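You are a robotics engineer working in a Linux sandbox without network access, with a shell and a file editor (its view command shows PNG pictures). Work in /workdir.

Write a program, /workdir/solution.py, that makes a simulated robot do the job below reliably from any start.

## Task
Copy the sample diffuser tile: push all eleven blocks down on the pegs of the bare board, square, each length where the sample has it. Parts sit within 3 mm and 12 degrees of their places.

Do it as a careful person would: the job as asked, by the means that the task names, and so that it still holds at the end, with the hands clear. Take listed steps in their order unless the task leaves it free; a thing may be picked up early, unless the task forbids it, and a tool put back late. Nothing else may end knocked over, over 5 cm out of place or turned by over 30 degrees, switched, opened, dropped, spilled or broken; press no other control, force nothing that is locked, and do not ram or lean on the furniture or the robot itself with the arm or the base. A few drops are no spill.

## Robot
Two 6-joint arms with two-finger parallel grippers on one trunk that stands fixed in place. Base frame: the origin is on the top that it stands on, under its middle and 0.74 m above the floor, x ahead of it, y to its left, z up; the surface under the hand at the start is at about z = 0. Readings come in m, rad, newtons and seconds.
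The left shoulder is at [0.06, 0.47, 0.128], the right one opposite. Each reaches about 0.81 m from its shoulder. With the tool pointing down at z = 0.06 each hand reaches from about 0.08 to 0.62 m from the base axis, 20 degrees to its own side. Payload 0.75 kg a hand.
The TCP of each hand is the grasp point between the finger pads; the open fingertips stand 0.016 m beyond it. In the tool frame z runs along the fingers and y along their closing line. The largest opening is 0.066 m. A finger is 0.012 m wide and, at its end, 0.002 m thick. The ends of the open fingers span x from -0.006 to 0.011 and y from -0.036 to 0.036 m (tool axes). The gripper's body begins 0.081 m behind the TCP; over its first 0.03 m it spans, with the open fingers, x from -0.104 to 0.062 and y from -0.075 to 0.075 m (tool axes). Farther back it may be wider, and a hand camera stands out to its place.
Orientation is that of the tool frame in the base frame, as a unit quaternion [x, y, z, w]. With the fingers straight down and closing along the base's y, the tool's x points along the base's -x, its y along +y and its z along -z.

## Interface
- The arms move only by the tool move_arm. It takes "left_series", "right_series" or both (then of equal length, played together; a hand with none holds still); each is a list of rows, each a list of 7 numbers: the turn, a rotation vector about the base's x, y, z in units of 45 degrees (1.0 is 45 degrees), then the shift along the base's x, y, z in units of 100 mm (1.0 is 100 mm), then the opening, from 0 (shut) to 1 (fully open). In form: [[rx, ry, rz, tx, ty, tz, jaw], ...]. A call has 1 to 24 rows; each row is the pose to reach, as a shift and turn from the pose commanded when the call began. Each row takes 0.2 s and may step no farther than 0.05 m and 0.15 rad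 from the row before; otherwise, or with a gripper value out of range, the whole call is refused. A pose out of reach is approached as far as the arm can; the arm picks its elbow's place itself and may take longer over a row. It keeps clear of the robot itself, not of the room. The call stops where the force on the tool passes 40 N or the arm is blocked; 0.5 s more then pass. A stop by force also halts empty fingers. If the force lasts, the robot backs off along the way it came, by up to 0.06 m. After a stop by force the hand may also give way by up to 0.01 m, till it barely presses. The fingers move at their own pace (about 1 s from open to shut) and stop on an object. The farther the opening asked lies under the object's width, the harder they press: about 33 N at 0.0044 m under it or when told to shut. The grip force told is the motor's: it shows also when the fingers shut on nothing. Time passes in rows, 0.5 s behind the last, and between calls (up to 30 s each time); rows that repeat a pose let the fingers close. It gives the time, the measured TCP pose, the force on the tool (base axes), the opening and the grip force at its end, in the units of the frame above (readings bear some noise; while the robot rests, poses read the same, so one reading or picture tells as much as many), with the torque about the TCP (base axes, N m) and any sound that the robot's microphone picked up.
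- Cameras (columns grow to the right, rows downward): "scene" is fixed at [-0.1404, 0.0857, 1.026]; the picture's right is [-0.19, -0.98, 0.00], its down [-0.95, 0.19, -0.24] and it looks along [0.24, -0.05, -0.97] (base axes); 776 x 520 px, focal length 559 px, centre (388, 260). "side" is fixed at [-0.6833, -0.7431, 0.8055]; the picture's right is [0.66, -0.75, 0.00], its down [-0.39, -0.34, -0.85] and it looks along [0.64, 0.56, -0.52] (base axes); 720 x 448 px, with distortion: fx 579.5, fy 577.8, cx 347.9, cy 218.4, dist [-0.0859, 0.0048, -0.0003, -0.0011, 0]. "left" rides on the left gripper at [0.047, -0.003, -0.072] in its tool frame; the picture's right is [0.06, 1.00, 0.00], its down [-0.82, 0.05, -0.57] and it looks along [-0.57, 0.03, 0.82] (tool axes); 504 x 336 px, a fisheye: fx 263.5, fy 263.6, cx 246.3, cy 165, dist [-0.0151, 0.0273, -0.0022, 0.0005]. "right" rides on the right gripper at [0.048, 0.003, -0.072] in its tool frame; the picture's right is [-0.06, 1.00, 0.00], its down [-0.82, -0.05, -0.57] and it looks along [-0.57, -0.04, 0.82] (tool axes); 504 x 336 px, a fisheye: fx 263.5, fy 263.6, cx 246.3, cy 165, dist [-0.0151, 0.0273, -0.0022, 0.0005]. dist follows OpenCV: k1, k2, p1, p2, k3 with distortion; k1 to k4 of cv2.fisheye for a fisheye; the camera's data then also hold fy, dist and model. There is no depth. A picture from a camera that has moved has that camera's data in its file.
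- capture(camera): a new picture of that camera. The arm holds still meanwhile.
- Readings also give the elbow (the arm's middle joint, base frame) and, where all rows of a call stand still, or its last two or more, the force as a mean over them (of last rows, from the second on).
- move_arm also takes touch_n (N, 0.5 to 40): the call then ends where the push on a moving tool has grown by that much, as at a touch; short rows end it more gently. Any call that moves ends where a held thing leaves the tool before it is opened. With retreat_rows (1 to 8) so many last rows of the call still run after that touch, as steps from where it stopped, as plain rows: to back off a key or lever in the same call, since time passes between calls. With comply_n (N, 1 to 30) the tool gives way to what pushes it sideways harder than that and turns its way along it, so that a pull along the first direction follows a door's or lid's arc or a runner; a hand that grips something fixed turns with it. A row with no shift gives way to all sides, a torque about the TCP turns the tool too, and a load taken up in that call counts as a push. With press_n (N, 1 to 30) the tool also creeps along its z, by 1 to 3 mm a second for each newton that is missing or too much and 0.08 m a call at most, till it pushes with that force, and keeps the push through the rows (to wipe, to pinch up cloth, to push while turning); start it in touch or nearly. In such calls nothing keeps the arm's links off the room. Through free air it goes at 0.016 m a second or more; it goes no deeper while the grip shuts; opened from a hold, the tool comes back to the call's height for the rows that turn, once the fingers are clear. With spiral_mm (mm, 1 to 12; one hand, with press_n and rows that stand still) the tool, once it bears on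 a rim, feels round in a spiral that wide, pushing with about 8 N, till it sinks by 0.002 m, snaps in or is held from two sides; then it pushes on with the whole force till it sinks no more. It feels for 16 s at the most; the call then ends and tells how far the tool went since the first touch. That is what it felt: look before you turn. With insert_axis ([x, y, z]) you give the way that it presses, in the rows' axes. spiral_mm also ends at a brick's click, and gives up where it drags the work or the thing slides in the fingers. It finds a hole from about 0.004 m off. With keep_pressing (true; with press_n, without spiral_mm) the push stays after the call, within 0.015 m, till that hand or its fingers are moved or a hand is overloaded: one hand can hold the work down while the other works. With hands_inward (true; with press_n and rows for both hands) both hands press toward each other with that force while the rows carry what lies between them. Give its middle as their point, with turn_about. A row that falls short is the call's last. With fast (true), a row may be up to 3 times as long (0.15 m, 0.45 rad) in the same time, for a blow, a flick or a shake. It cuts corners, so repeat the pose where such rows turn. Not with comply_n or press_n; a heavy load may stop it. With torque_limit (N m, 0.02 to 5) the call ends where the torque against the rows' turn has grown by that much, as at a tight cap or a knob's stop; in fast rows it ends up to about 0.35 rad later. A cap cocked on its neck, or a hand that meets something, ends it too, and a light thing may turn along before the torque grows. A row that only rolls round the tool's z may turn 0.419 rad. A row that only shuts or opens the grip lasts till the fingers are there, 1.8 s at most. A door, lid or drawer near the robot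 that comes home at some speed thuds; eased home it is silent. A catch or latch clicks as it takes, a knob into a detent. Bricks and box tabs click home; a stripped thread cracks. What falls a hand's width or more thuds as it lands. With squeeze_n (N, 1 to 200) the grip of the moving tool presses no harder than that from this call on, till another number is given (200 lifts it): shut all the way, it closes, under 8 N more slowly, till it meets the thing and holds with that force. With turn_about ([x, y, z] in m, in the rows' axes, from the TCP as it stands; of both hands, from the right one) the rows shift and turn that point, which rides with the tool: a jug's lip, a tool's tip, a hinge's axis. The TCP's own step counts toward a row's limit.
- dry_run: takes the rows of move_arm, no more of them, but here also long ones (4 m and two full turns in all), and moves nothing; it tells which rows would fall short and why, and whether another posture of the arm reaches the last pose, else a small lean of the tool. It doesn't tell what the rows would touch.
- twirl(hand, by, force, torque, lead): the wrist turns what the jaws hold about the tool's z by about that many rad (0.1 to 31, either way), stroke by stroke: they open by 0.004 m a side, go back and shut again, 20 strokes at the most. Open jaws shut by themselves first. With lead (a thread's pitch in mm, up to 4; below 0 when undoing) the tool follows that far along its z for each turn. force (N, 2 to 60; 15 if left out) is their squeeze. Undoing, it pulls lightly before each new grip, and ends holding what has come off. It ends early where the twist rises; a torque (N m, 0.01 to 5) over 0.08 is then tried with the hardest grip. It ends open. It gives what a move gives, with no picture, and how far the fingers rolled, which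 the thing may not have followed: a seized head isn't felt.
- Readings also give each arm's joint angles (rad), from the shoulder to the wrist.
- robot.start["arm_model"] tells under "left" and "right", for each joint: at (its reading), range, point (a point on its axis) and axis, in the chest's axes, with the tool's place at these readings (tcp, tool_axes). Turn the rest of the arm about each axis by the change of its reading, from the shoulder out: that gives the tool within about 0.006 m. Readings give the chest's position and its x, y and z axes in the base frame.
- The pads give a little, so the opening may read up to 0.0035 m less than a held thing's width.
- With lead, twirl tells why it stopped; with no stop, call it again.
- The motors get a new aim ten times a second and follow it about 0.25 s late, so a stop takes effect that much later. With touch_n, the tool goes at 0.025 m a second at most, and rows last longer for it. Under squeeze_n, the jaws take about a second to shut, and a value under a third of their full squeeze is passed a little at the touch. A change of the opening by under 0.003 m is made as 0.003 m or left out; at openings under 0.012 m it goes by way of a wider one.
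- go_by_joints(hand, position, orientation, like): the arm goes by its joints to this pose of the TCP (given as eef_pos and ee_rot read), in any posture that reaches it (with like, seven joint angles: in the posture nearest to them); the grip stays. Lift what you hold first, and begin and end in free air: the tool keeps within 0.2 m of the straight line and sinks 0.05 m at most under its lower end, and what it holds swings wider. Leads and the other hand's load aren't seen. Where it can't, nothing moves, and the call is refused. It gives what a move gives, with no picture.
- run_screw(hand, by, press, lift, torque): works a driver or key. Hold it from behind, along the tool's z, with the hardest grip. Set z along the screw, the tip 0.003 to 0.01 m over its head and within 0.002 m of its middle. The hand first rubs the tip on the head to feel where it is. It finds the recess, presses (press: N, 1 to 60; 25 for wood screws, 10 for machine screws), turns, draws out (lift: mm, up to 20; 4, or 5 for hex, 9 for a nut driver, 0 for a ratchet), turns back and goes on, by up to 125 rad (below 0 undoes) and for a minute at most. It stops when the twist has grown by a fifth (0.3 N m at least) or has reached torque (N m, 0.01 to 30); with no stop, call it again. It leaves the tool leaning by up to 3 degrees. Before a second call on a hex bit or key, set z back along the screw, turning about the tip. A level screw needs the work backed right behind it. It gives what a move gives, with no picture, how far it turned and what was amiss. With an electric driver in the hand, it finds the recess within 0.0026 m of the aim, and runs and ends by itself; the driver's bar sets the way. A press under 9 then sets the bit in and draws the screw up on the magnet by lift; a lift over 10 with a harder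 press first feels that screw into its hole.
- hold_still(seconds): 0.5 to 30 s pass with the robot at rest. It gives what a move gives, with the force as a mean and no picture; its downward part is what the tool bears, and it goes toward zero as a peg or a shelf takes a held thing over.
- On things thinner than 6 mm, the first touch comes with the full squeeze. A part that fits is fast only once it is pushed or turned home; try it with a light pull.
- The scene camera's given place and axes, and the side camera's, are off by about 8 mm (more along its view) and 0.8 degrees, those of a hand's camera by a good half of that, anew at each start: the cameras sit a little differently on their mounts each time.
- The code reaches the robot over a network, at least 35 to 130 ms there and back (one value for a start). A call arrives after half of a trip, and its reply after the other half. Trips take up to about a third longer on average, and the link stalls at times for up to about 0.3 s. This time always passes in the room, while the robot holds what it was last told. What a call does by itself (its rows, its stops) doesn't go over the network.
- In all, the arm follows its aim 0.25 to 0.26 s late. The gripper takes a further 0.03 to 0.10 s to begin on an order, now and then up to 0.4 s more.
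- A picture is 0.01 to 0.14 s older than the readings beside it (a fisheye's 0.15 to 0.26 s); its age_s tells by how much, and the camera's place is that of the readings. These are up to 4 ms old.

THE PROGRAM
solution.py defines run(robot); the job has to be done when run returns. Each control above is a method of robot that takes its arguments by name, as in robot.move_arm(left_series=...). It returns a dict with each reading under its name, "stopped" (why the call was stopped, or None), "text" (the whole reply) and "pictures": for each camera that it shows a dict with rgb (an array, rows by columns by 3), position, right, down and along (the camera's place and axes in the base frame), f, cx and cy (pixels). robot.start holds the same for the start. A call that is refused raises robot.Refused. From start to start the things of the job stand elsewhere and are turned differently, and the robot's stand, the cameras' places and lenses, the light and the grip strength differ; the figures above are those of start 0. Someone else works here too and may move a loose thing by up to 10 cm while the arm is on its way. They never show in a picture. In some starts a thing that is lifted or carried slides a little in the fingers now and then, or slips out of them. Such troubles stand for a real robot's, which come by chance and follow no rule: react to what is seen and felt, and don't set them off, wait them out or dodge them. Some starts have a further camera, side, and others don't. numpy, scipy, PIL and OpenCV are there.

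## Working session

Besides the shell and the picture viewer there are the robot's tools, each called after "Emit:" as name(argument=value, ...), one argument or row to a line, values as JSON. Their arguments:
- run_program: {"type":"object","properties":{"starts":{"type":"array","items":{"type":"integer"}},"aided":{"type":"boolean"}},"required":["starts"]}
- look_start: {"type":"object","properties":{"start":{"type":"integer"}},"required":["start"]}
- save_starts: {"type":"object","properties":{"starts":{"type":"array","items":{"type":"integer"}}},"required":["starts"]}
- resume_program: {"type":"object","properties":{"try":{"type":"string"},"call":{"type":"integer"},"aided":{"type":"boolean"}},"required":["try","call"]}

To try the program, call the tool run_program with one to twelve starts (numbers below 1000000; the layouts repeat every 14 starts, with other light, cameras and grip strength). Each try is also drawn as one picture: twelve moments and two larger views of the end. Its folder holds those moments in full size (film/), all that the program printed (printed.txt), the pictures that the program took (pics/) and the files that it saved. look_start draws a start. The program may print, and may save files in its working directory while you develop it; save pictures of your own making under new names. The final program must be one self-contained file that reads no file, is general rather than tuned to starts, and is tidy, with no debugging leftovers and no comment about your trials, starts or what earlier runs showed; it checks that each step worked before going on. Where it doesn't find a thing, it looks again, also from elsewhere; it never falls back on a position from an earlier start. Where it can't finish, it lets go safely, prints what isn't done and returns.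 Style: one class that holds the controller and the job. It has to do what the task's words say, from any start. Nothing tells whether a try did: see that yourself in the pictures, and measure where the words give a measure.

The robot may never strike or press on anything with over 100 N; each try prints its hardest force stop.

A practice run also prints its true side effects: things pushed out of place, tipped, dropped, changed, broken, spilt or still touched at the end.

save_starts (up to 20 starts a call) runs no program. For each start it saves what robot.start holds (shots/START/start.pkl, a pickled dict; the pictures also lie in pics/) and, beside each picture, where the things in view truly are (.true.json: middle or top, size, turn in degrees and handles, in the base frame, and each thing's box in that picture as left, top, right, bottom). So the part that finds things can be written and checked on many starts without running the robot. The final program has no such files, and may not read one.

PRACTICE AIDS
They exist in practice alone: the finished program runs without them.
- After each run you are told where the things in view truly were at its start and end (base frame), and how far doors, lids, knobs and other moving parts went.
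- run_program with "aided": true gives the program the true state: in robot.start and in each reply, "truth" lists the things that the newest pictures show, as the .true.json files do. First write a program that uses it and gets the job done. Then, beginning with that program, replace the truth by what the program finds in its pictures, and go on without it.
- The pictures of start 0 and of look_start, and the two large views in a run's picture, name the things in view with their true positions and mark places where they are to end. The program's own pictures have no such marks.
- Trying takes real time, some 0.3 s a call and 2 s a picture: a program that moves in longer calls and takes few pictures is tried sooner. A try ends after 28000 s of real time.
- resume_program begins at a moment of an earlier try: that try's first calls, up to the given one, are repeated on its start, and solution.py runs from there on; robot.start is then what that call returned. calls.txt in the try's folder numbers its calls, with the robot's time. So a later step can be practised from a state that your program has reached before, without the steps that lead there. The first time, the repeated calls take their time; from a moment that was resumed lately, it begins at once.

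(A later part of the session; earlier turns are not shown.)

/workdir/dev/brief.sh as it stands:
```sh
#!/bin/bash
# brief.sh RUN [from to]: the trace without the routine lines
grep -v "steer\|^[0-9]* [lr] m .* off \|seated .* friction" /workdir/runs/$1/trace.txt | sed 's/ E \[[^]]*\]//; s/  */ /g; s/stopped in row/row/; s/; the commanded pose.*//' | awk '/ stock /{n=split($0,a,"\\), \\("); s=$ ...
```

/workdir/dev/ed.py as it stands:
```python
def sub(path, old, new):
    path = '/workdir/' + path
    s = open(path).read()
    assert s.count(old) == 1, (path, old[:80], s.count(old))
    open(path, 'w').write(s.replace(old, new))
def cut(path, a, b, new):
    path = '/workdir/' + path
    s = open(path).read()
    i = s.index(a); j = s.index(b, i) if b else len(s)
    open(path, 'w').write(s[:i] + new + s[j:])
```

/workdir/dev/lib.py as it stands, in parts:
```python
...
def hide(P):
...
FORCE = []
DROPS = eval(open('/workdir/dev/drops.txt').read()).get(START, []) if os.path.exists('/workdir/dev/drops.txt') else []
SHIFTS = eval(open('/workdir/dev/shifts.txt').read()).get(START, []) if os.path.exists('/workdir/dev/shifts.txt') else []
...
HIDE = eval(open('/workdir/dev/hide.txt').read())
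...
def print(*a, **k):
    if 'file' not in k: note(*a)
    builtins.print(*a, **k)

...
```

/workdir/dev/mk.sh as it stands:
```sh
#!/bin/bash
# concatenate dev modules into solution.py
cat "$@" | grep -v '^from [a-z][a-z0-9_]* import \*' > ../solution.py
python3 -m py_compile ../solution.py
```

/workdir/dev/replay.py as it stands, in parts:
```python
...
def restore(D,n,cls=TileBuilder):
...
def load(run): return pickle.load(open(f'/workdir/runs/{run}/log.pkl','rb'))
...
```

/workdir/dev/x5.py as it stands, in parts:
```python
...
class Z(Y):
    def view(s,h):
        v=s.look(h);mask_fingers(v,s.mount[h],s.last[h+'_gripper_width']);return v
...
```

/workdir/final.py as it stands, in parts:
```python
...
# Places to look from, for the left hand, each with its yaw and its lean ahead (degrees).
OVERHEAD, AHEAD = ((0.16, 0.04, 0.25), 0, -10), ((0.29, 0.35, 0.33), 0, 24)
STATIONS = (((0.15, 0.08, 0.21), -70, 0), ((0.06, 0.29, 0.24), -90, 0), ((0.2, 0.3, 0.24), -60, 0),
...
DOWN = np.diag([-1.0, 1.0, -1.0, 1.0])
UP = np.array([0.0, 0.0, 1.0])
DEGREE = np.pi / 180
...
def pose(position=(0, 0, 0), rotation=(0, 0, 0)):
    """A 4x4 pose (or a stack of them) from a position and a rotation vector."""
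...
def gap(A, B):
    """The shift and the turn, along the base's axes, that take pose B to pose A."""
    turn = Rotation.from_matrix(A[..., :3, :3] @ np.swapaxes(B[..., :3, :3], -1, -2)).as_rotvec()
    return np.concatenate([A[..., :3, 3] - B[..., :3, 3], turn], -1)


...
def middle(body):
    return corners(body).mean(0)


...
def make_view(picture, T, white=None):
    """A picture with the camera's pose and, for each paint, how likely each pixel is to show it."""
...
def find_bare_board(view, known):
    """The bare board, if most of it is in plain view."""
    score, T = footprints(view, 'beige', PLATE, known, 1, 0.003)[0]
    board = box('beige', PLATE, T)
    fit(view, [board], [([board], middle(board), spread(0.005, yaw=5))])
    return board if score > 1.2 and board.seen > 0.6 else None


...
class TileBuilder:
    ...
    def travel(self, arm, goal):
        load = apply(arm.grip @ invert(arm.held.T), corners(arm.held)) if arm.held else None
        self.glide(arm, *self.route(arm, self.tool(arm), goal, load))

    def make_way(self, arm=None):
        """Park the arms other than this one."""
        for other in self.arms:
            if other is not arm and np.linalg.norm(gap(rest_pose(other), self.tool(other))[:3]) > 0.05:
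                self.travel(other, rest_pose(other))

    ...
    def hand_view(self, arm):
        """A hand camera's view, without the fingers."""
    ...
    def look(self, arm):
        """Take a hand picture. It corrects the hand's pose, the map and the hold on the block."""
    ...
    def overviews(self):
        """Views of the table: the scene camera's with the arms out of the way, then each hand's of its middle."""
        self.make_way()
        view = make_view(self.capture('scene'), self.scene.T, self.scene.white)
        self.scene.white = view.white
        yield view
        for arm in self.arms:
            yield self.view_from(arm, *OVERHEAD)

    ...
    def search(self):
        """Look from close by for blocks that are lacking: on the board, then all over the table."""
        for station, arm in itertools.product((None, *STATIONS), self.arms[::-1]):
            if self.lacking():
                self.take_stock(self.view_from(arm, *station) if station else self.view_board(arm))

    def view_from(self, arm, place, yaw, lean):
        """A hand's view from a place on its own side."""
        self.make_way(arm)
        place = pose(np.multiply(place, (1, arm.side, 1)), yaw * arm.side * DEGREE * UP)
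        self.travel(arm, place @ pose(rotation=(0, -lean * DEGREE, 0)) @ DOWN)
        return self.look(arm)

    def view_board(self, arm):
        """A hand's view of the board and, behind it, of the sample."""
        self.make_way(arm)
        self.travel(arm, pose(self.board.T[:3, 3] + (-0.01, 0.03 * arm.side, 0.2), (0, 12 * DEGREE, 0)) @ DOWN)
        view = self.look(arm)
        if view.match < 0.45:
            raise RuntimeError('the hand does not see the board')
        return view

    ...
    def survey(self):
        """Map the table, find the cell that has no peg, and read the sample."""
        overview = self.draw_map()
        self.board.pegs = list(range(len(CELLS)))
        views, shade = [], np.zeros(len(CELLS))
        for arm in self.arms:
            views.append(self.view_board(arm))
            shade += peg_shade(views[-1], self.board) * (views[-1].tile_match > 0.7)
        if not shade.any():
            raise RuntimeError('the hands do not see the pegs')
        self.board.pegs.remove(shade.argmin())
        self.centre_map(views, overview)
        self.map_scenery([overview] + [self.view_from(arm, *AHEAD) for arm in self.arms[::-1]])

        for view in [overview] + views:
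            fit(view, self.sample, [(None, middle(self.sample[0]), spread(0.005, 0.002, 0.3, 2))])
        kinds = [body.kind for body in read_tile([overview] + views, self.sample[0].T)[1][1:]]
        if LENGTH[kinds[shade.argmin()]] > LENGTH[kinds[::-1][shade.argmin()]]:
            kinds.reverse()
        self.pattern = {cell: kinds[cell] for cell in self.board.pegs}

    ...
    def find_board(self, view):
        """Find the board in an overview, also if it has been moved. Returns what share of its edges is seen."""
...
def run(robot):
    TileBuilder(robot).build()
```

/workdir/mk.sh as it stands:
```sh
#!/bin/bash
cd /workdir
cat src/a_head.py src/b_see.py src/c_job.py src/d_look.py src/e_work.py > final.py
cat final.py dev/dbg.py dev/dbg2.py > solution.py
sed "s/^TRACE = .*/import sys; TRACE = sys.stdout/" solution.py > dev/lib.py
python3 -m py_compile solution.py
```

View /workdir/tmp/v.png

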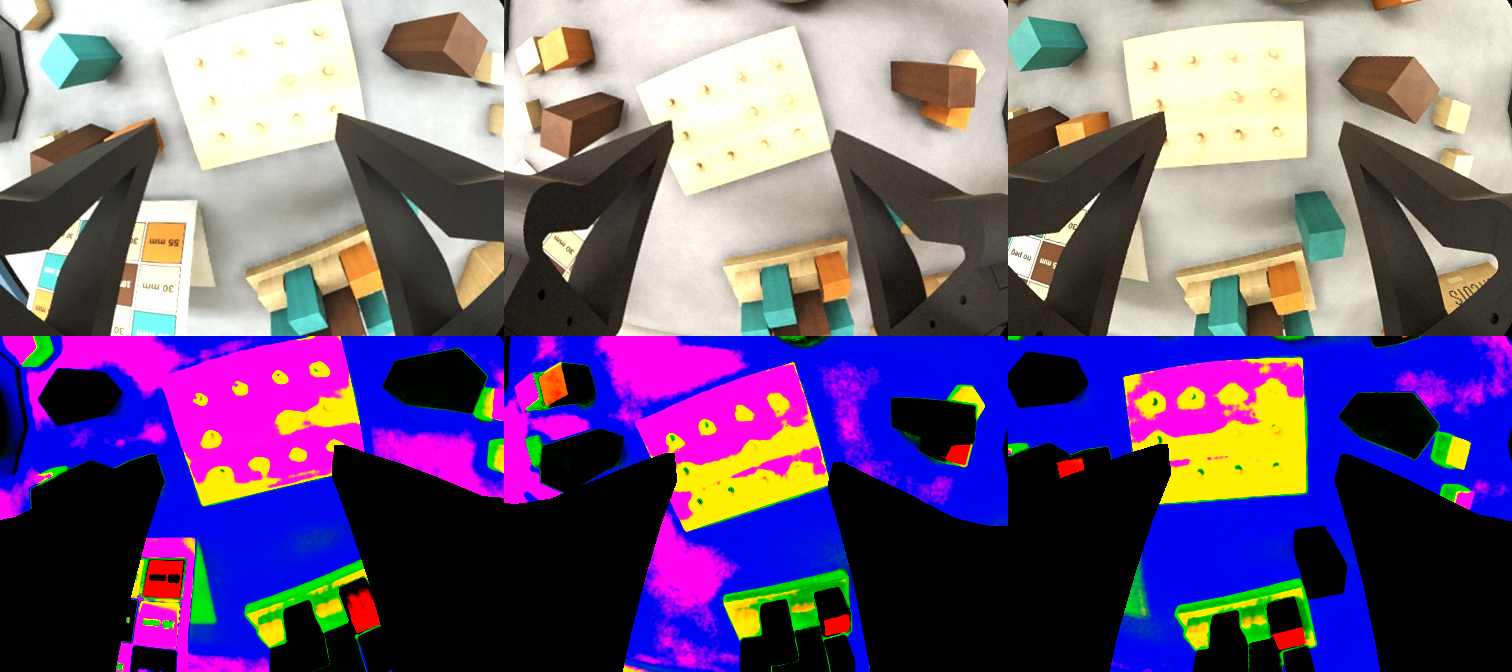

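```bash
cd /workdir; cat > tmp/e52.py <<'E'
import sys; sys.path.insert(0,'/workdir/dev')
from ed import *
sub('src/b_see.py',"    return board if score > 1.2 and board.seen > 0.6 else None","    return board if board.seen > 0.85 and score > 1.2 or board.seen > 0.95 and score > 0.4 else None")
sub('src/b_see.py','"""The bare board, if most of it is in plain view."""','"""The bare board, if it is in plain view. Where glare takes its colour, its edges have to make up for that."""')
E
python3 tmp/e52.py; ./mk.sh; awk 'length>120' final.py
cat > tmp/t107.py <<'E'
# recover's find_board on logged scene pictures, with the head pasted over the board
import sys; sys.path.insert(0,'/workdir/dev')
from replay import *
import lib, builtins; print=builtins.print
from multiprocessing import Pool
def one(run):
    D=load(run); out=[]; r=np.random.default_rng(0); st=int(run.split('start')[1])
    caps=[i for i,(name,kw,rep) in enumerate(D['log']) if name=='capture' and kw['camera']=='scene'][1:-1]
    for i in caps[:4]:
        later=[n for n in sorted(D['states']) if n>i and n<len(D['log'])]
        if not later: continue
        for k in range(3):
            j,_=restore(D,later[0]); P=dict(D['log'][i][2]['pictures']['scene']); B=j.board.T
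            if k: lib.START=st; lib.HIDE[st]=(r.uniform(-.11,.0),r.uniform(-.1,.1)); hide(P)
            v=make_view(P,j.scene.T,j.scene.white); s=j.find_board(v); g=gap(j.board.T,B)*U
            out.append((st,i,k,len(j.seated),s,np.hypot(*g[:2]),abs(g[5])))
    return out
if __name__=='__main__':
    cv2.setNumThreads(1)
    runs=[os.path.basename(p) for g in ('038','040','041','046') for p in sorted(glob.glob(f'/workdir/runs/{g}*'))]
    with Pool(2) as p: R=np.array(sum(p.map(one,runs),[]))
    for m in (R[:,2]==0,R[:,2]>0):
        X=R[m]; print(len(X),np.percentile(X[:,4:],[0,5,25,50,95,100],axis=0).T,(X[:,4]>.75).mean(),sep='\n')
        print(X[np.argsort(-X[:,5])[:6]])
E
time python3 tmp/t107.py
```

```text
93
[[0.79 0.85 0.92 0.97 1.   1.  ]
 [0.   0.   0.   0.01 0.06 0.26]
 [0.   0.   0.   0.   0.02 0.08]]
1.0
[[ 15.    63.     0.     1.     0.79   0.26   0.01]
 [ 15.   135.     0.     3.     0.85   0.09   0.08]
 [ 15.   315.     0.     8.     0.79   0.09   0.01]
 [ 15.   248.     0.     6.     0.8    0.07   0.04]
 [ 10.   251.     0.     6.     0.91   0.06   0.01]
 [ 12.   105.     0.     2.     0.95   0.06   0.04]]
186
[[0.27 0.44 0.56 0.64 0.83 0.9 ]
 [0.   0.   0.04 0.22 1.23 2.75]
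 [0.   0.   0.   0.05 0.35 1.24]]
0.1989247311827957
[[ 15.    63.     1.     1.     0.56   2.75   0.01]
 [ 15.   257.     1.     5.     0.61   2.23   0.2 ]
 [ 15.   248.     2.     6.     0.62   1.93   0.35]
 [ 15.   145.     2.     3.     0.66   1.91   0.63]
 [ 15.    98.     2.     3.     0.61   1.8    1.15]
 [ 83.   206.     2.     6.     0.6    1.61   0.12]]
real	1m41.522s
user	2m57.593s
sys	0m2.776s
```

```bash
cd /workdir; sed -i 's/OVERHEAD, AHEAD = ((0.16, 0.04, 0.25), 0, -10)/OVERHEAD, AHEAD = ((0.16, 0.04, 0.27), 0, -10)/' src/a_head.py; echo '{}' > dev/pokes.txt; echo '{331: [2, 9], 310: [5], 313: [8]}' > dev/drops.txt; echo '{310: [3], 313: [10], 205: [6]}' > dev/shifts.txt; ./mk.sh; grep -n OVERHEAD final.py
```

```text
63:OVERHEAD, AHEAD = ((0.16, 0.04, 0.27), 0, -10), ((0.29, 0.35, 0.33), 0, 24)
1066:            yield self.view_from(arm, *OVERHEAD)
```

Emit:
run_program(
  starts=[205,331,310,313],
  aided=true,
)

```text
start 205: the program ran to its end; ended at 461 s after 402 calls; force stops 0; side effects: none; picture: runs/057_start205/film.png
truly, at the start (base frame, m): pegged diffuser board middle [0.174, -0.034, 0.015], turned -77.0 degrees; medium diffuser block middle [0.139, 0.161, 0.028], turned -95.0 degrees; short diffuser block middle [-0.012, -0.27, 0.015], turned -130.0 degrees; long diffuser block middle [0.186, -0.203, 0.04], turned -106.0 degrees; short diffuser block middle [0.093, 0.225, 0.015], turned -119.0 degrees; short diffuser block middle [0.204, -0.266, 0.015], turned -105.0 degrees; extra long diffuser block middle [0.007, 0.092, 0.053], turned -127.0 degrees; long diffuser block middle [0.251, 0.159, 0.04], turned -72.0 degrees; long diffuser block middle [-0.012, -0.16, 0.04], turned -46.0 degrees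; short diffuser block middle [0.314, 0.247, 0.015], turned -96.0 degrees; extra long diffuser block middle [0.242, -0.2, 0.053], turned -90.0 degrees; medium diffuser block middle [0.103, -0.275, 0.028], turned -86.0 degrees; sample diffuser tile middle [0.386, 0.011, 0.062], turned -65.0 degrees; sample sign middle [0.484, -0.237, 0.107], turned -90.0 degrees; offcuts carton middle [0.5, 0.408, 0.06], turned -86.0 degrees
truly, at the end (base frame, m): pegged diffuser board middle [0.179, -0.041, 0.015], turned -77.0 degrees; medium diffuser block middle [0.13, 0.006, 0.046], turned -168.0 degrees; short diffuser block middle [0.154, -0.105, 0.033], turned 102.0 degrees; long diffuser block middle [0.147, -0.067, 0.058], turned -78.0 degrees; short diffuser block middle [0.167, 0.015, 0.033], turned -168.0 degrees; short diffuser block middle [0.138, -0.03, 0.033], turned 12.0 degrees; extra long diffuser block middle [0.175, -0.023, 0.071], turned -77.0 degrees; long diffuser block middle [0.204, 0.023, 0.058], turned 13.0 degrees; long diffuser block middle [0.192, -0.096, 0.058], turned -77.0 degrees; short diffuser block middle [0.213, -0.014, 0.033], turned -78.0 degrees; extra long diffuser block middle [0.22, -0.051, 0.071], turned -78.0 degrees; medium diffuser block middle [0.229, -0.088, 0.046], turned -78.0 degrees; offcuts carton middle [0.5, 0.408, 0.06], turned -86.0 degrees; sample sign middle [0.484, -0.237, 0.107], turned -90.0 degrees
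Trouble: the orange block is not as it was
Trouble: the board is not where it was

start 331: the program ran to its end; ended at 737 s after 580 calls; force stops 0; side effects: none; picture: runs/057_start331/film.png
truly, at the start (base frame, m): pegged diffuser board middle [0.174, -0.034, 0.015], turned -77.0 degrees; medium diffuser block middle [0.139, 0.161, 0.028], turned -95.0 degrees; short diffuser block middle [-0.012, -0.27, 0.015], turned -130.0 degrees; long diffuser block middle [0.186, -0.203, 0.04], turned -106.0 degrees; short diffuser block middle [0.093, 0.225, 0.015], turned -119.0 degrees; short diffuser block middle [0.204, -0.266, 0.015], turned -105.0 degrees; extra long diffuser block middle [0.007, 0.092, 0.053], turned -127.0 degrees; long diffuser block middle [0.251, 0.159, 0.04], turned -72.0 degrees; long diffuser block middle [-0.012, -0.16, 0.04], turned -46.0 degrees; short diffuser block middle [0.314, 0.247, 0.015], turned -96.0 degrees; extra long diffuser block middle [0.242, -0.2, 0.053], turned -90.0 degrees; medium diffuser block middle [0.103, -0.275, 0.028], turned -86.0 degrees; sample diffuser tile middle [0.386, 0.011, 0.062], turned -65.0 degrees; sample sign middle [0.484, -0.237, 0.107], turned -90.0 degrees; offcuts carton middle [0.5, 0.408, 0.06], turned -86.0 degrees
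truly, at the end (base frame, m): pegged diffuser board middle [0.175, -0.031, 0.015], turned -77.0 degrees; medium diffuser block middle [0.126, 0.016, 0.046], turned -78.0 degrees; short diffuser block middle [0.134, -0.02, 0.033], turned -167.0 degrees; long diffuser block middle [0.142, -0.057, 0.058], turned -77.0 degrees; short diffuser block middle [0.163, 0.025, 0.033], turned -167.0 degrees; short diffuser block middle [0.151, -0.095, 0.033], turned -78.0 degrees; extra long diffuser block middle [0.172, -0.012, 0.071], turned 103.0 degrees; long diffuser block middle [0.2, 0.033, 0.058], turned -78.0 degrees; long diffuser block middle [0.188, -0.087, 0.058], turned -78.0 degrees; short diffuser block middle [0.208, -0.004, 0.033], turned -77.0 degrees; extra long diffuser block middle [0.217, -0.041, 0.071], turned -78.0 degrees; medium diffuser block middle [0.225, -0.079, 0.046], turned 102.0 degrees; offcuts carton middle [0.5, 0.408, 0.06], turned -86.0 degrees; sample sign middle [0.484, -0.237, 0.107], turned -90.0 degrees
Trouble: dropped on purpose
Trouble: the beige block is not as it was
Trouble: the beige block is the wrong way round
Trouble: dropped on purpose
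Trouble: the brown block is the wrong way round
Trouble: the block slipped out of the hand

start 310: the program ran to its end; ended at 680 s after 616 calls; force stops 0; side effects: none; picture: runs/057_start310/film.png
truly, at the start (base frame, m): pegged diffuser board middle [0.158, 0.051, 0.015], turned -74.0 degrees; medium diffuser block middle [0.027, 0.12, 0.028], turned -117.0 degrees; short diffuser block middle [0.078, -0.257, 0.015], turned -95.0 degrees; long diffuser block middle [0.123, -0.137, 0.04], turned -109.0 degrees; short diffuser block middle [0.113, 0.313, 0.015], turned -129.0 degrees; short diffuser block middle [0.145, -0.23, 0.015], turned -96.0 degrees; extra long diffuser block middle [0.127, 0.243, 0.053], turned -65.0 degrees; long diffuser block middle [0.239, 0.234, 0.04], turned -72.0 degrees; long diffuser block middle [-0.021, -0.17, 0.04], turned -73.0 degrees; short diffuser block middle [0.313, 0.28, 0.015], turned -72.0 degrees; extra long diffuser block middle [0.191, -0.133, 0.053], turned -81.0 degrees; medium diffuser block middle [0.163, -0.301, 0.028], turned -83.0 degrees; offcuts carton middle [0.5, 0.458, 0.06], turned -86.0 degrees; sample sign middle [0.49, -0.141, 0.107], turned -103.0 degrees; sample diffuser tile middle [0.377, 0.121, 0.062], turned -101.0 degrees
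truly, at the end (base frame, m): pegged diffuser board middle [0.159, 0.049, 0.015], turned -75.0 degrees; medium diffuser block middle [0.107, 0.093, 0.046], turned -75.0 degrees; short diffuser block middle [0.137, -0.017, 0.033], turned -75.0 degrees; long diffuser block middle [0.127, 0.02, 0.058], turned 105.0 degrees; short diffuser block middle [0.19, 0.077, 0.033], turned -75.0 degrees; short diffuser block middle [0.117, 0.057, 0.033], turned 15.0 degrees; extra long diffuser block middle [0.154, 0.067, 0.071], turned -165.0 degrees; long diffuser block middle [0.181, 0.113, 0.058], turned -75.0 degrees; long diffuser block middle [0.173, -0.007, 0.058], turned -165.0 degrees; short diffuser block middle [0.144, 0.104, 0.033], turned 15.0 degrees; extra long diffuser block middle [0.2, 0.04, 0.071], turned -75.0 degrees; medium diffuser block middle [0.21, 0.003, 0.046], turned -165.0 degrees; offcuts carton middle [0.5, 0.458, 0.06], turned -86.0 degrees; sample diffuser tile middle [0.377, 0.121, 0.062], turned -101.0 degrees
Trouble: the left arm was stopped on its way
Trouble: the board is not where it was
Trouble: the block has shifted in the fingers
Trouble: the block slipped out of the hand
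Trouble: the block slipped out of the hand

start 313: the program ran to its end; ended at 778 s after 512 calls; force stops 0; side effects: none; picture: runs/057_start313/film.png
truly, at the start (base frame, m): pegged diffuser board middle [0.153, -0.06, 0.015], turned -97.0 degrees; medium diffuser block middle [-0.034, 0.119, 0.028], turned -67.0 degrees; short diffuser block middle [0.127, -0.304, 0.015], turned -67.0 degrees; long diffuser block middle [0.117, -0.229, 0.04], turned -103.0 degrees; short diffuser block middle [0.162, 0.234, 0.015], turned -83.0 degrees; short diffuser block middle [0.227, -0.275, 0.015], turned -109.0 degrees; extra long diffuser block middle [0.141, 0.131, 0.053], turned -100.0 degrees; long diffuser block middle [0.252, 0.178, 0.04], turned -43.0 degrees; long diffuser block middle [0.0, -0.146, 0.04], turned -118.0 degrees; short diffuser block middle [0.114, 0.317, 0.015], turned -120.0 degrees; extra long diffuser block middle [0.273, -0.193, 0.053], turned -127.0 degrees; medium diffuser block middle [0.187, -0.214, 0.028], turned -100.0 degrees; sample diffuser tile middle [0.428, 0.094, 0.062], turned -56.0 degrees; sample sign middle [0.456, -0.253, 0.107], turned -79.0 degrees; offcuts carton middle [0.5, 0.408, 0.06], turned -86.0 degrees
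truly, at the end (base frame, m): pegged diffuser board middle [0.154, -0.05, 0.015], turned -98.0 degrees; medium diffuser block middle [0.124, 0.012, 0.046], turned 172.0 degrees; short diffuser block middle [0.194, -0.036, 0.033], turned -98.0 degrees; long diffuser block middle [0.114, -0.064, 0.058], turned 173.0 degrees; short diffuser block middle [0.161, 0.007, 0.033], turned 172.0 degrees; short diffuser block middle [0.109, -0.102, 0.033], turned -98.0 degrees; extra long diffuser block middle [0.157, -0.031, 0.071], turned 82.0 degrees; long diffuser block middle [0.2, 0.002, 0.058], turned -98.0 degrees; long diffuser block middle [0.147, -0.106, 0.058], turned 172.0 degrees; short diffuser block middle [0.119, -0.026, 0.033], turned -97.0 degrees; extra long diffuser block middle [0.189, -0.074, 0.071], turned -98.0 degrees; medium diffuser block middle [0.184, -0.112, 0.046], turned -8.0 degrees; offcuts carton middle [0.5, 0.408, 0.06], turned -86.0 degrees; sample sign middle [0.456, -0.253, 0.107], turned -79.0 degrees
Trouble: dropped on purpose
Trouble: the teal block is the wrong way round
Trouble: the board is not where it was
Trouble: the brown block is not as it was
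Trouble: the brown block is not as it was
Trouble: the board is not where it was
Trouble: the board is not where it was
Trouble: the block slipped out of the hand
Trouble: the brown block is not as it was
```

```bash
cd /workdir; dev/brief.sh 057_start310 1 999 150 | grep -B6 -A3 "stopped on its way" | cut -c1-210; echo; grep -n "" runs/057_start313/trace.txt | sed -n '/shift \[/,$p' | grep -v "steer\|off \[" | sed 's/  */ /g; s/ F \[.*//; s/ stock .*(/ stock ..(/' | cut -c1-130 | head -64
```

```text
73 gripped 0.0356 21.9
90 r m 0.92/743 b0.92 F [-0. 0. -2.] 0.2s
== move left beige [121.3 312.36] cell 1 cost 10.8 pitch 0 tip 0 0.5s
95 l m 0.94/271 b0.00 pick err [ 1.99 -0.88 66.89 -0.15 -0.11 -0.15] seen 0.99 hole -0.00 F [-0. 0. 0.] 0.1s
97 l m 0.98/242 b0.00 pick err [ 1.06 0.5 31.61 -0.16 0.77 0.06] seen 1.00 hole -0.01 F [ 0. -0. 1.] 0.1s
98 move_arm ["left hand out of reach, approached as far as the arm can: row 2 (row 2: the arm would meet the robot's body; short by 0.005 m and 0.0 ra
Trouble: the left arm was stopped on its way
105 l m 0.94/621 b0.92 F [-0. 4. -2.] 0.1s
105 stock 8: 'be', 121, 313, 15)]
105 stock 8: 'be', 121, 313, 15)]

237:shift [ -9.03 -22.22 0. 0. 0. -16.58]
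239:Trouble: the board is not where it was
240:353 l m 0.92/300 b0.92 E [ 8.5 -27.6 -0.1 -0.9 -0.3 -17.8] held 1.00 foot [19.47 0.06 97.33] low 160.8
241:353 stock []
242:353 stock []
243:355 l m 0.32/489 b0.32 E [-4.1 3.4 0.3 -0.2 -0.9 -1.7] held 0.91 foot [19.25 0.12 97.32] low 36.0
244:357 l m 0.51/317 b0.51 E [ 18.4 -25. 0.1 -0.1 -1.3 -13.4] held 0.92 foot [19.36 0.09 97.25] low 9.6
245:361 l m 0.94/675 b0.93 E [ 22.7 -26.8 -0.1 -0.1 -0.8 -16.4]
246:== move right brown [191.43 80.54] cell 5 cost 1.7 pitch 12 tip 0 0.7s
247:365 r m 0.06/217 b0.06 E [ 8.6 -8.5 0.7 -3.1 -1.2 0.6] pick err [-6.24 1.23 57.28 -0.8 0.36 -0.12] seen 0.05 hole -0.00
248:365 stock ..('br', 167, 105, 53)]
249:Trouble: the brown block is not as it was
250:369 l m 0.83/634 b0.93 E [ 10.3 -25.8 -0.3 -1. -0.3 -16.1]
251:369 stock ..('br', 167, 105, 53)]
252:369 stock ..('br', 191, 81, 52)]
253:== move right brown [190.95 80.99] cell 5 cost 2.2 pitch 12 tip 0 0.7s
254:373 r m 0.48/351 b0.50 E [ 24.5 -34.7 -1.6 -3.4 -0.9 -9. ] pick err [ 12.31 -23.94 62.04 -1.71 0.04 -10.01] seen 0.45 hole 0.0
255:373 stock ..('br', 185, 87, 52)]
256:Trouble: the brown block is not as it was
257:377 l m 0.88/628 b0.94 E [ 9.9 -24.8 -0.2 -0.9 -0.4 -15.6]
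258:377 stock ..('br', 164, 111, 52)]
259:377 stock ..('br', 190, 82, 52)]
260:== move left brown [189.65 81.73] cell 5 cost 2.8 pitch 24 tip 0 0.5s
261:380 l m 0.93/693 b0.93 E [ 18.8 -26.2 -1. 0.3 -1.1 -16. ] pick err [ 4.39 -9.52 69.51 -1.56 1.81 -4.57] seen 0.93 hole -0.00
262:382 l m 0.90/674 b0.89 E [ 19.3 -26.5 -0.6 0.4 -0.6 -15.9] pick err [ 4.56 -3.7 29.7 -0.62 -0.11 -2.14] seen 0.96 hole 0.02
263:384 l m 0.89/719 b0.88 E [ 19.7 -25.3 -1.2 0.5 -0.8 -15.9] pick err [ 2.32 1.45 33.18 -0.85 -0.48 0.07] seen 0.95 hole 0.01
264:386 l m 0.89/646 b0.89 E [ 18.8 -24.7 -1.4 0.2 -0.6 -15.8] pick err [-0.53 0.74 -0.5 0. -0.38 -0.92] seen 0.89 hole -0.03
265:387 gripped 0.035 32.9
267:Trouble: the board is not where it was
268:393 l m 0.88/348 b0.88 E [ 8.3 -24.5 -0. -0.9 -0.4 -15.2] held 0.99 foot [30.26 -0.05 94.67] low 169.6
269:393 stock []
270:393 stock []
271:395 l m 0.95/309 b0.95 E [ 15.2 -27.2 -2. 0.2 -0.2 -15.1] held 1.00 foot [30.15 -0.01 94.84] low 37.7
272:397 l m 0.92/290 b0.92 E [ 18.5 -26.9 -1.8 0.1 -0.1 -15.4] held 0.99 foot [30.32 -0.01 94.72] low 10.6
273:401 l m 0.96/424 b0.95 E [ 16.9 -26. -1.5 -0.1 -0.1 -15. ]
274:== move right brown [181.01 90.26] cell 5 cost 1.6 pitch 12 tip 0 0.7s
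275:405 r m 0.99/131 b0.00 E [ 29.3 -35.7 -0.8 -3. -1. -9.6] pick err [ 2.89 -6.47 60.26 -1.2 0.19 -4.76] seen 0.99 hole -0.00
276:407 r m 0.99/176 b0.00 E [ 30.1 -35. -0.4 -2.9 -1. -8.8] pick err [ 1.57 -0.23 23.46 -0.59 0.31 -0.48] seen 0.99 hole -0.01
277:409 r m 1.00/211 b0.00 E [ 29.9 -34.9 -1.9 -3. -1. -8.3] pick err [ 2.71 0.93 -0.53 -0.12 -0.08 -0.38] seen 1.00 hole -0.02
278:411 r m 0.99/226 b0.00 E [ 29.5 -34.6 -1.2 -3. -1. -8.3] pick err [-0.7 -1.18 -2.98 -0.73 0.75 0.39] seen 0.99 hole -0.03
279:413 r m 0.99/219 b0.00 E [ 29.6 -34.8 -1.2 -3. -1. -8.3] pick err [ 1.08 -0.62 0.4 -0.5 0.18 0.44] seen 0.99 hole -0.03
280:414 gripped 0.035 33.4
282:Trouble: the board is not where it was
283:420 l m 0.93/557 b0.93 E [ 7.4 -24.2 -0.8 -1. -0.3 -14.5]
284:420 stock []
285:420 stock []
286:422 r m 0.00/0 b0.00 E [-3.5 -5. 0.2 -1.5 2.9 1.6] held 0.99 foot [ 20.73 0.24 105.37] low 34.1
287:424 r m 0.00/0 b0.00 E [-3.3 -4.7 -0. -1.5 2.9 1.7] held 0.99 foot [ 20.79 0.27 105.34] low 8.4
288:428 r m 1.00/120 b0.00 E [-5.2 -5.5 -1.1 -1.8 3.1 1.5]
289:== move right brown [ 330.14 -480. ] cell 5 cost 1.6 pitch 0 tip 0 0.5s
290:432 r m 0.99/114 b0.00 E [-5.9 -5.6 2.1 -1.6 2.9 1.4] pick err [ 1.11 1.31 69.31 0.23 0.24 0.32] seen 0.99 hole -0.01
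291:434 r m 0.99/154 b0.00 E [-5.5 -5.3 2. -1.5 2.8 1.6] pick err [ 1.22 -2.16 29.06 -0.2 -0.02 -0.1 ] seen 0.99 hole -0.04
292:436 r m 0.99/207 b0.00 E [-5.3 -5.3 2.2 -1.5 2.8 1.8] pick err [ 1.42 0.18 -0.36 -0.07 -0.13 0.04] seen 0.99 hole -0.01
293:437 gripped 0.035 32.8
294:438 STOPPED stopped in row 12 (right hand): the held thing left the tool; the commanded pose is now the measured one
295:Trouble: the block slipped out of the hand
296:443 l m 0.93/554 b0.93 E [ 7. -24.7 -0.4 -1. -0.4 -14.5]
297:443 stock ..('br', 248, -275, 52)]
298:443 stock []
299:446 r m 0.86/561 b0.86 E [-17.8 -19.8 3.1 -3. -0.1 -10.4]
300:446 stock []
301:449 l m 0.91/752 b0.91 E [-14.8 -19.9 -0.6 -0.7 -0.3 -13.8]
302:449 stock []
303:452 r m 0.92/641 b0.92 E [-11. -29.1 2.1 -3.2 -0.8 -10.7]
```

```bash
cd /workdir; cat > tmp/e53.py <<'E'
import sys; sys.path.insert(0,'/workdir/dev')
from ed import *
sub('src/d_look.py','''        """Views of the table: the scene camera's with the arms out of the way, then each hand's of its middle."""
''','''        """Views of the table: the scene camera's with the arms out of the way, then each hand's of its middle.

        With the board on the map, a hand's view is not fitted: the board's move would be taken for the hand's.
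        """
''')
sub('src/d_look.py','''            yield self.view_from(arm, *OVERHEAD)
''','''            self.take_station(arm, *OVERHEAD)
            yield self.hand_view(arm) if self.board else self.look(arm)
''')
cut('src/d_look.py','''    def view_from(self''','''    def view_board''','''    def take_station(self, arm, place, yaw, lean):
        """Take a hand to a place on its own side to look from."""
        self.make_way(arm)
        place = pose(np.multiply(place, (1, arm.side, 1)), yaw * arm.side * DEGREE * UP)
        self.travel(arm, place @ pose(rotation=(0, -lean * DEGREE, 0)) @ DOWN)

    def view_from(self, arm, station):
        self.take_station(arm, *station)
        return self.look(arm)

''')
sub('src/d_look.py','self.view_from(arm, *station)','self.view_from(arm, station)')
sub('src/d_look.py','self.view_from(arm, *AHEAD)','self.view_from(arm, AHEAD)')
E
python3 tmp/e53.py; echo '{}' > dev/drops.txt;  echo '{313: [4, 10], 309: [0, 7], 311: [2, 9]}' > dev/shifts.txt; ./mk.sh; awk 'length>120' final.py; grep -n "view_from\|take_station" final.py dev/dbg*.py
```

```text
final.py:1069:            self.take_station(arm, *OVERHEAD)
final.py:1117:                self.take_stock(self.view_from(arm, station) if station else self.view_board(arm))
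final.py:1119:    def take_station(self, arm, place, yaw, lean):
final.py:1125:    def view_from(self, arm, station):
final.py:1126:        self.take_station(arm, *station)
final.py:1170:        self.map_scenery([overview] + [self.view_from(arm, AHEAD) for arm in self.arms[::-1]])
```

Emit:
run_program(
  starts=[313,309,311],
  aided=true,
)

```text
start 313: the program ran to its end; ended at 566 s after 442 calls; force stops 0; side effects: none; picture: runs/058_start313/film.png
truly, at the start (base frame, m): pegged diffuser board middle [0.153, -0.06, 0.015], turned -97.0 degrees; medium diffuser block middle [-0.034, 0.119, 0.028], turned -67.0 degrees; short diffuser block middle [0.127, -0.304, 0.015], turned -67.0 degrees; long diffuser block middle [0.117, -0.229, 0.04], turned -103.0 degrees; short diffuser block middle [0.162, 0.234, 0.015], turned -83.0 degrees; short diffuser block middle [0.227, -0.275, 0.015], turned -109.0 degrees; extra long diffuser block middle [0.141, 0.131, 0.053], turned -100.0 degrees; long diffuser block middle [0.252, 0.178, 0.04], turned -43.0 degrees; long diffuser block middle [0.0, -0.146, 0.04], turned -118.0 degrees; short diffuser block middle [0.114, 0.317, 0.015], turned -120.0 degrees; extra long diffuser block middle [0.273, -0.193, 0.053], turned -127.0 degrees; medium diffuser block middle [0.187, -0.214, 0.028], turned -100.0 degrees; sample diffuser tile middle [0.428, 0.094, 0.062], turned -56.0 degrees; sample sign middle [0.456, -0.253, 0.107], turned -79.0 degrees; offcuts carton middle [0.5, 0.408, 0.06], turned -86.0 degrees
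truly, at the end (base frame, m): pegged diffuser board middle [0.153, -0.067, 0.015], turned -97.0 degrees; medium diffuser block middle [0.122, -0.005, 0.046], turned -103.0 degrees; short diffuser block middle [0.193, -0.053, 0.033], turned -97.0 degrees; long diffuser block middle [0.145, -0.123, 0.058], turned 173.0 degrees; short diffuser block middle [0.16, -0.01, 0.033], turned 172.0 degrees; short diffuser block middle [0.108, -0.119, 0.033], turned -97.0 degrees; extra long diffuser block middle [0.155, -0.048, 0.071], turned -7.0 degrees; long diffuser block middle [0.198, -0.015, 0.058], turned -97.0 degrees; long diffuser block middle [0.113, -0.081, 0.058], turned 81.0 degrees; short diffuser block middle [0.117, -0.044, 0.033], turned -103.0 degrees; extra long diffuser block middle [0.188, -0.091, 0.071], turned -97.0 degrees; medium diffuser block middle [0.183, -0.128, 0.046], turned 83.0 degrees; offcuts carton middle [0.5, 0.408, 0.06], turned -86.0 degrees; sample sign middle [0.456, -0.253, 0.107], turned -79.0 degrees
Trouble: the board is not where it was
Trouble: the board is not where it was
Trouble: the block slipped out of the hand
Trouble: the brown block is not as it was

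start 309: the program ran to its end; ended at 508 s after 418 calls; force stops 0; side effects: none; picture: runs/058_start309/film.png
truly, at the start (base frame, m): pegged diffuser board middle [0.159, -0.03, 0.015], turned -79.0 degrees; medium diffuser block middle [-0.033, 0.087, 0.028], turned -63.0 degrees; short diffuser block middle [0.164, -0.324, 0.015], turned -87.0 degrees; long diffuser block middle [0.177, -0.219, 0.04], turned -110.0 degrees; short diffuser block middle [0.044, 0.186, 0.015], turned -78.0 degrees; short diffuser block middle [0.235, -0.308, 0.015], turned -94.0 degrees; extra long diffuser block middle [0.143, 0.123, 0.053], turned -77.0 degrees; long diffuser block middle [0.163, 0.215, 0.04], turned -113.0 degrees; long diffuser block middle [0.025, -0.155, 0.04], turned -63.0 degrees; short diffuser block middle [0.295, 0.224, 0.015], turned -78.0 degrees; extra long diffuser block middle [0.337, -0.122, 0.053], turned -61.0 degrees; medium diffuser block middle [0.085, -0.231, 0.028], turned -122.0 degrees; sample diffuser tile middle [0.402, 0.076, 0.062], turned -82.0 degrees; sample sign middle [0.395, -0.314, 0.107], turned -57.0 degrees; offcuts carton middle [0.5, 0.408, 0.06], turned -86.0 degrees
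truly, at the end (base frame, m): pegged diffuser board middle [0.161, -0.038, 0.015], turned -77.0 degrees; medium diffuser block middle [0.111, 0.009, 0.046], turned -167.0 degrees; short diffuser block middle [0.12, -0.028, 0.033], turned -168.0 degrees; long diffuser block middle [0.129, -0.065, 0.058], turned 103.0 degrees; short diffuser block middle [0.149, 0.018, 0.033], turned -167.0 degrees; short diffuser block middle [0.137, -0.102, 0.033], turned 103.0 degrees; extra long diffuser block middle [0.157, -0.019, 0.071], turned -77.0 degrees; long diffuser block middle [0.185, 0.027, 0.058], turned -77.0 degrees; long diffuser block middle [0.174, -0.093, 0.058], turned 13.0 degrees; short diffuser block middle [0.194, -0.01, 0.033], turned -77.0 degrees; extra long diffuser block middle [0.202, -0.048, 0.071], turned -77.0 degrees; medium diffuser block middle [0.211, -0.084, 0.046], turned -77.0 degrees; sample sign middle [0.395, -0.314, 0.107], turned -57.0 degrees; offcuts carton middle [0.5, 0.408, 0.06], turned -86.0 degrees
Trouble: the board is not where it was
Trouble: the board is not where it was

start 311: the program ran to its end; ended at 518 s after 419 calls; force stops 0; side effects: none; picture: runs/058_start311/film.png
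truly, at the start (base frame, m): pegged diffuser board middle [0.159, -0.049, 0.015], turned -114.0 degrees; medium diffuser block middle [0.002, 0.092, 0.028], turned -124.0 degrees; short diffuser block middle [0.136, -0.329, 0.015], turned -110.0 degrees; long diffuser block middle [0.002, -0.117, 0.04], turned -64.0 degrees; short diffuser block middle [0.098, 0.246, 0.015], turned -97.0 degrees; short diffuser block middle [0.204, -0.375, 0.015], turned -86.0 degrees; extra long diffuser block middle [0.095, 0.153, 0.053], turned -97.0 degrees; long diffuser block middle [0.174, 0.111, 0.04], turned -97.0 degrees; long diffuser block middle [0.03, -0.213, 0.04], turned -83.0 degrees; short diffuser block middle [0.219, 0.215, 0.015], turned -96.0 degrees; extra long diffuser block middle [0.233, -0.266, 0.053], turned -91.0 degrees; medium diffuser block middle [0.2, -0.209, 0.028], turned -76.0 degrees; sample diffuser tile middle [0.4, 0.008, 0.062], turned -126.0 degrees; sample sign middle [0.393, -0.321, 0.107], turned -109.0 degrees; offcuts carton middle [0.5, 0.408, 0.06], turned -86.0 degrees
truly, at the end (base frame, m): pegged diffuser board middle [0.157, -0.053, 0.015], turned -113.0 degrees; medium diffuser block middle [0.144, 0.014, 0.046], turned 157.0 degrees; short diffuser block middle [0.099, -0.091, 0.033], turned 157.0 degrees; long diffuser block middle [0.135, -0.106, 0.058], turned -23.0 degrees; short diffuser block middle [0.129, -0.021, 0.033], turned -25.0 degrees; short diffuser block middle [0.199, -0.051, 0.033], turned 67.0 degrees; extra long diffuser block middle [0.165, -0.036, 0.071], turned -113.0 degrees; long diffuser block middle [0.214, -0.015, 0.058], turned -113.0 degrees; long diffuser block middle [0.115, -0.056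, 0.058], turned 157.0 degrees; short diffuser block middle [0.179, -0.001, 0.033], turned -113.0 degrees; extra long diffuser block middle [0.184, -0.086, 0.071], turned 157.0 degrees; medium diffuser block middle [0.169, -0.12, 0.046], turned -113.0 degrees; sample sign middle [0.393, -0.321, 0.107], turned -109.0 degrees; offcuts carton middle [0.5, 0.408, 0.06], turned -86.0 degrees
Trouble: the board is not where it was
Trouble: the board is not where it was
```

```bash
cd /workdir; for f in drops shifts pokes resume hide; do echo '{}' > dev/$f.txt; done; ./mk.sh; cp final.py solution.py; cp final.py final_059.py; rm -rf src_v8; cp -r src src_v8; awk 'length>120' solution.py; grep -c "open(\|pickle" solution.py; python3 -m pyflakes solution.py 2>&1 | head; wc -l solution.py
```

```text
0
python3.13: No module named pyflakes
1649 solution.py
```

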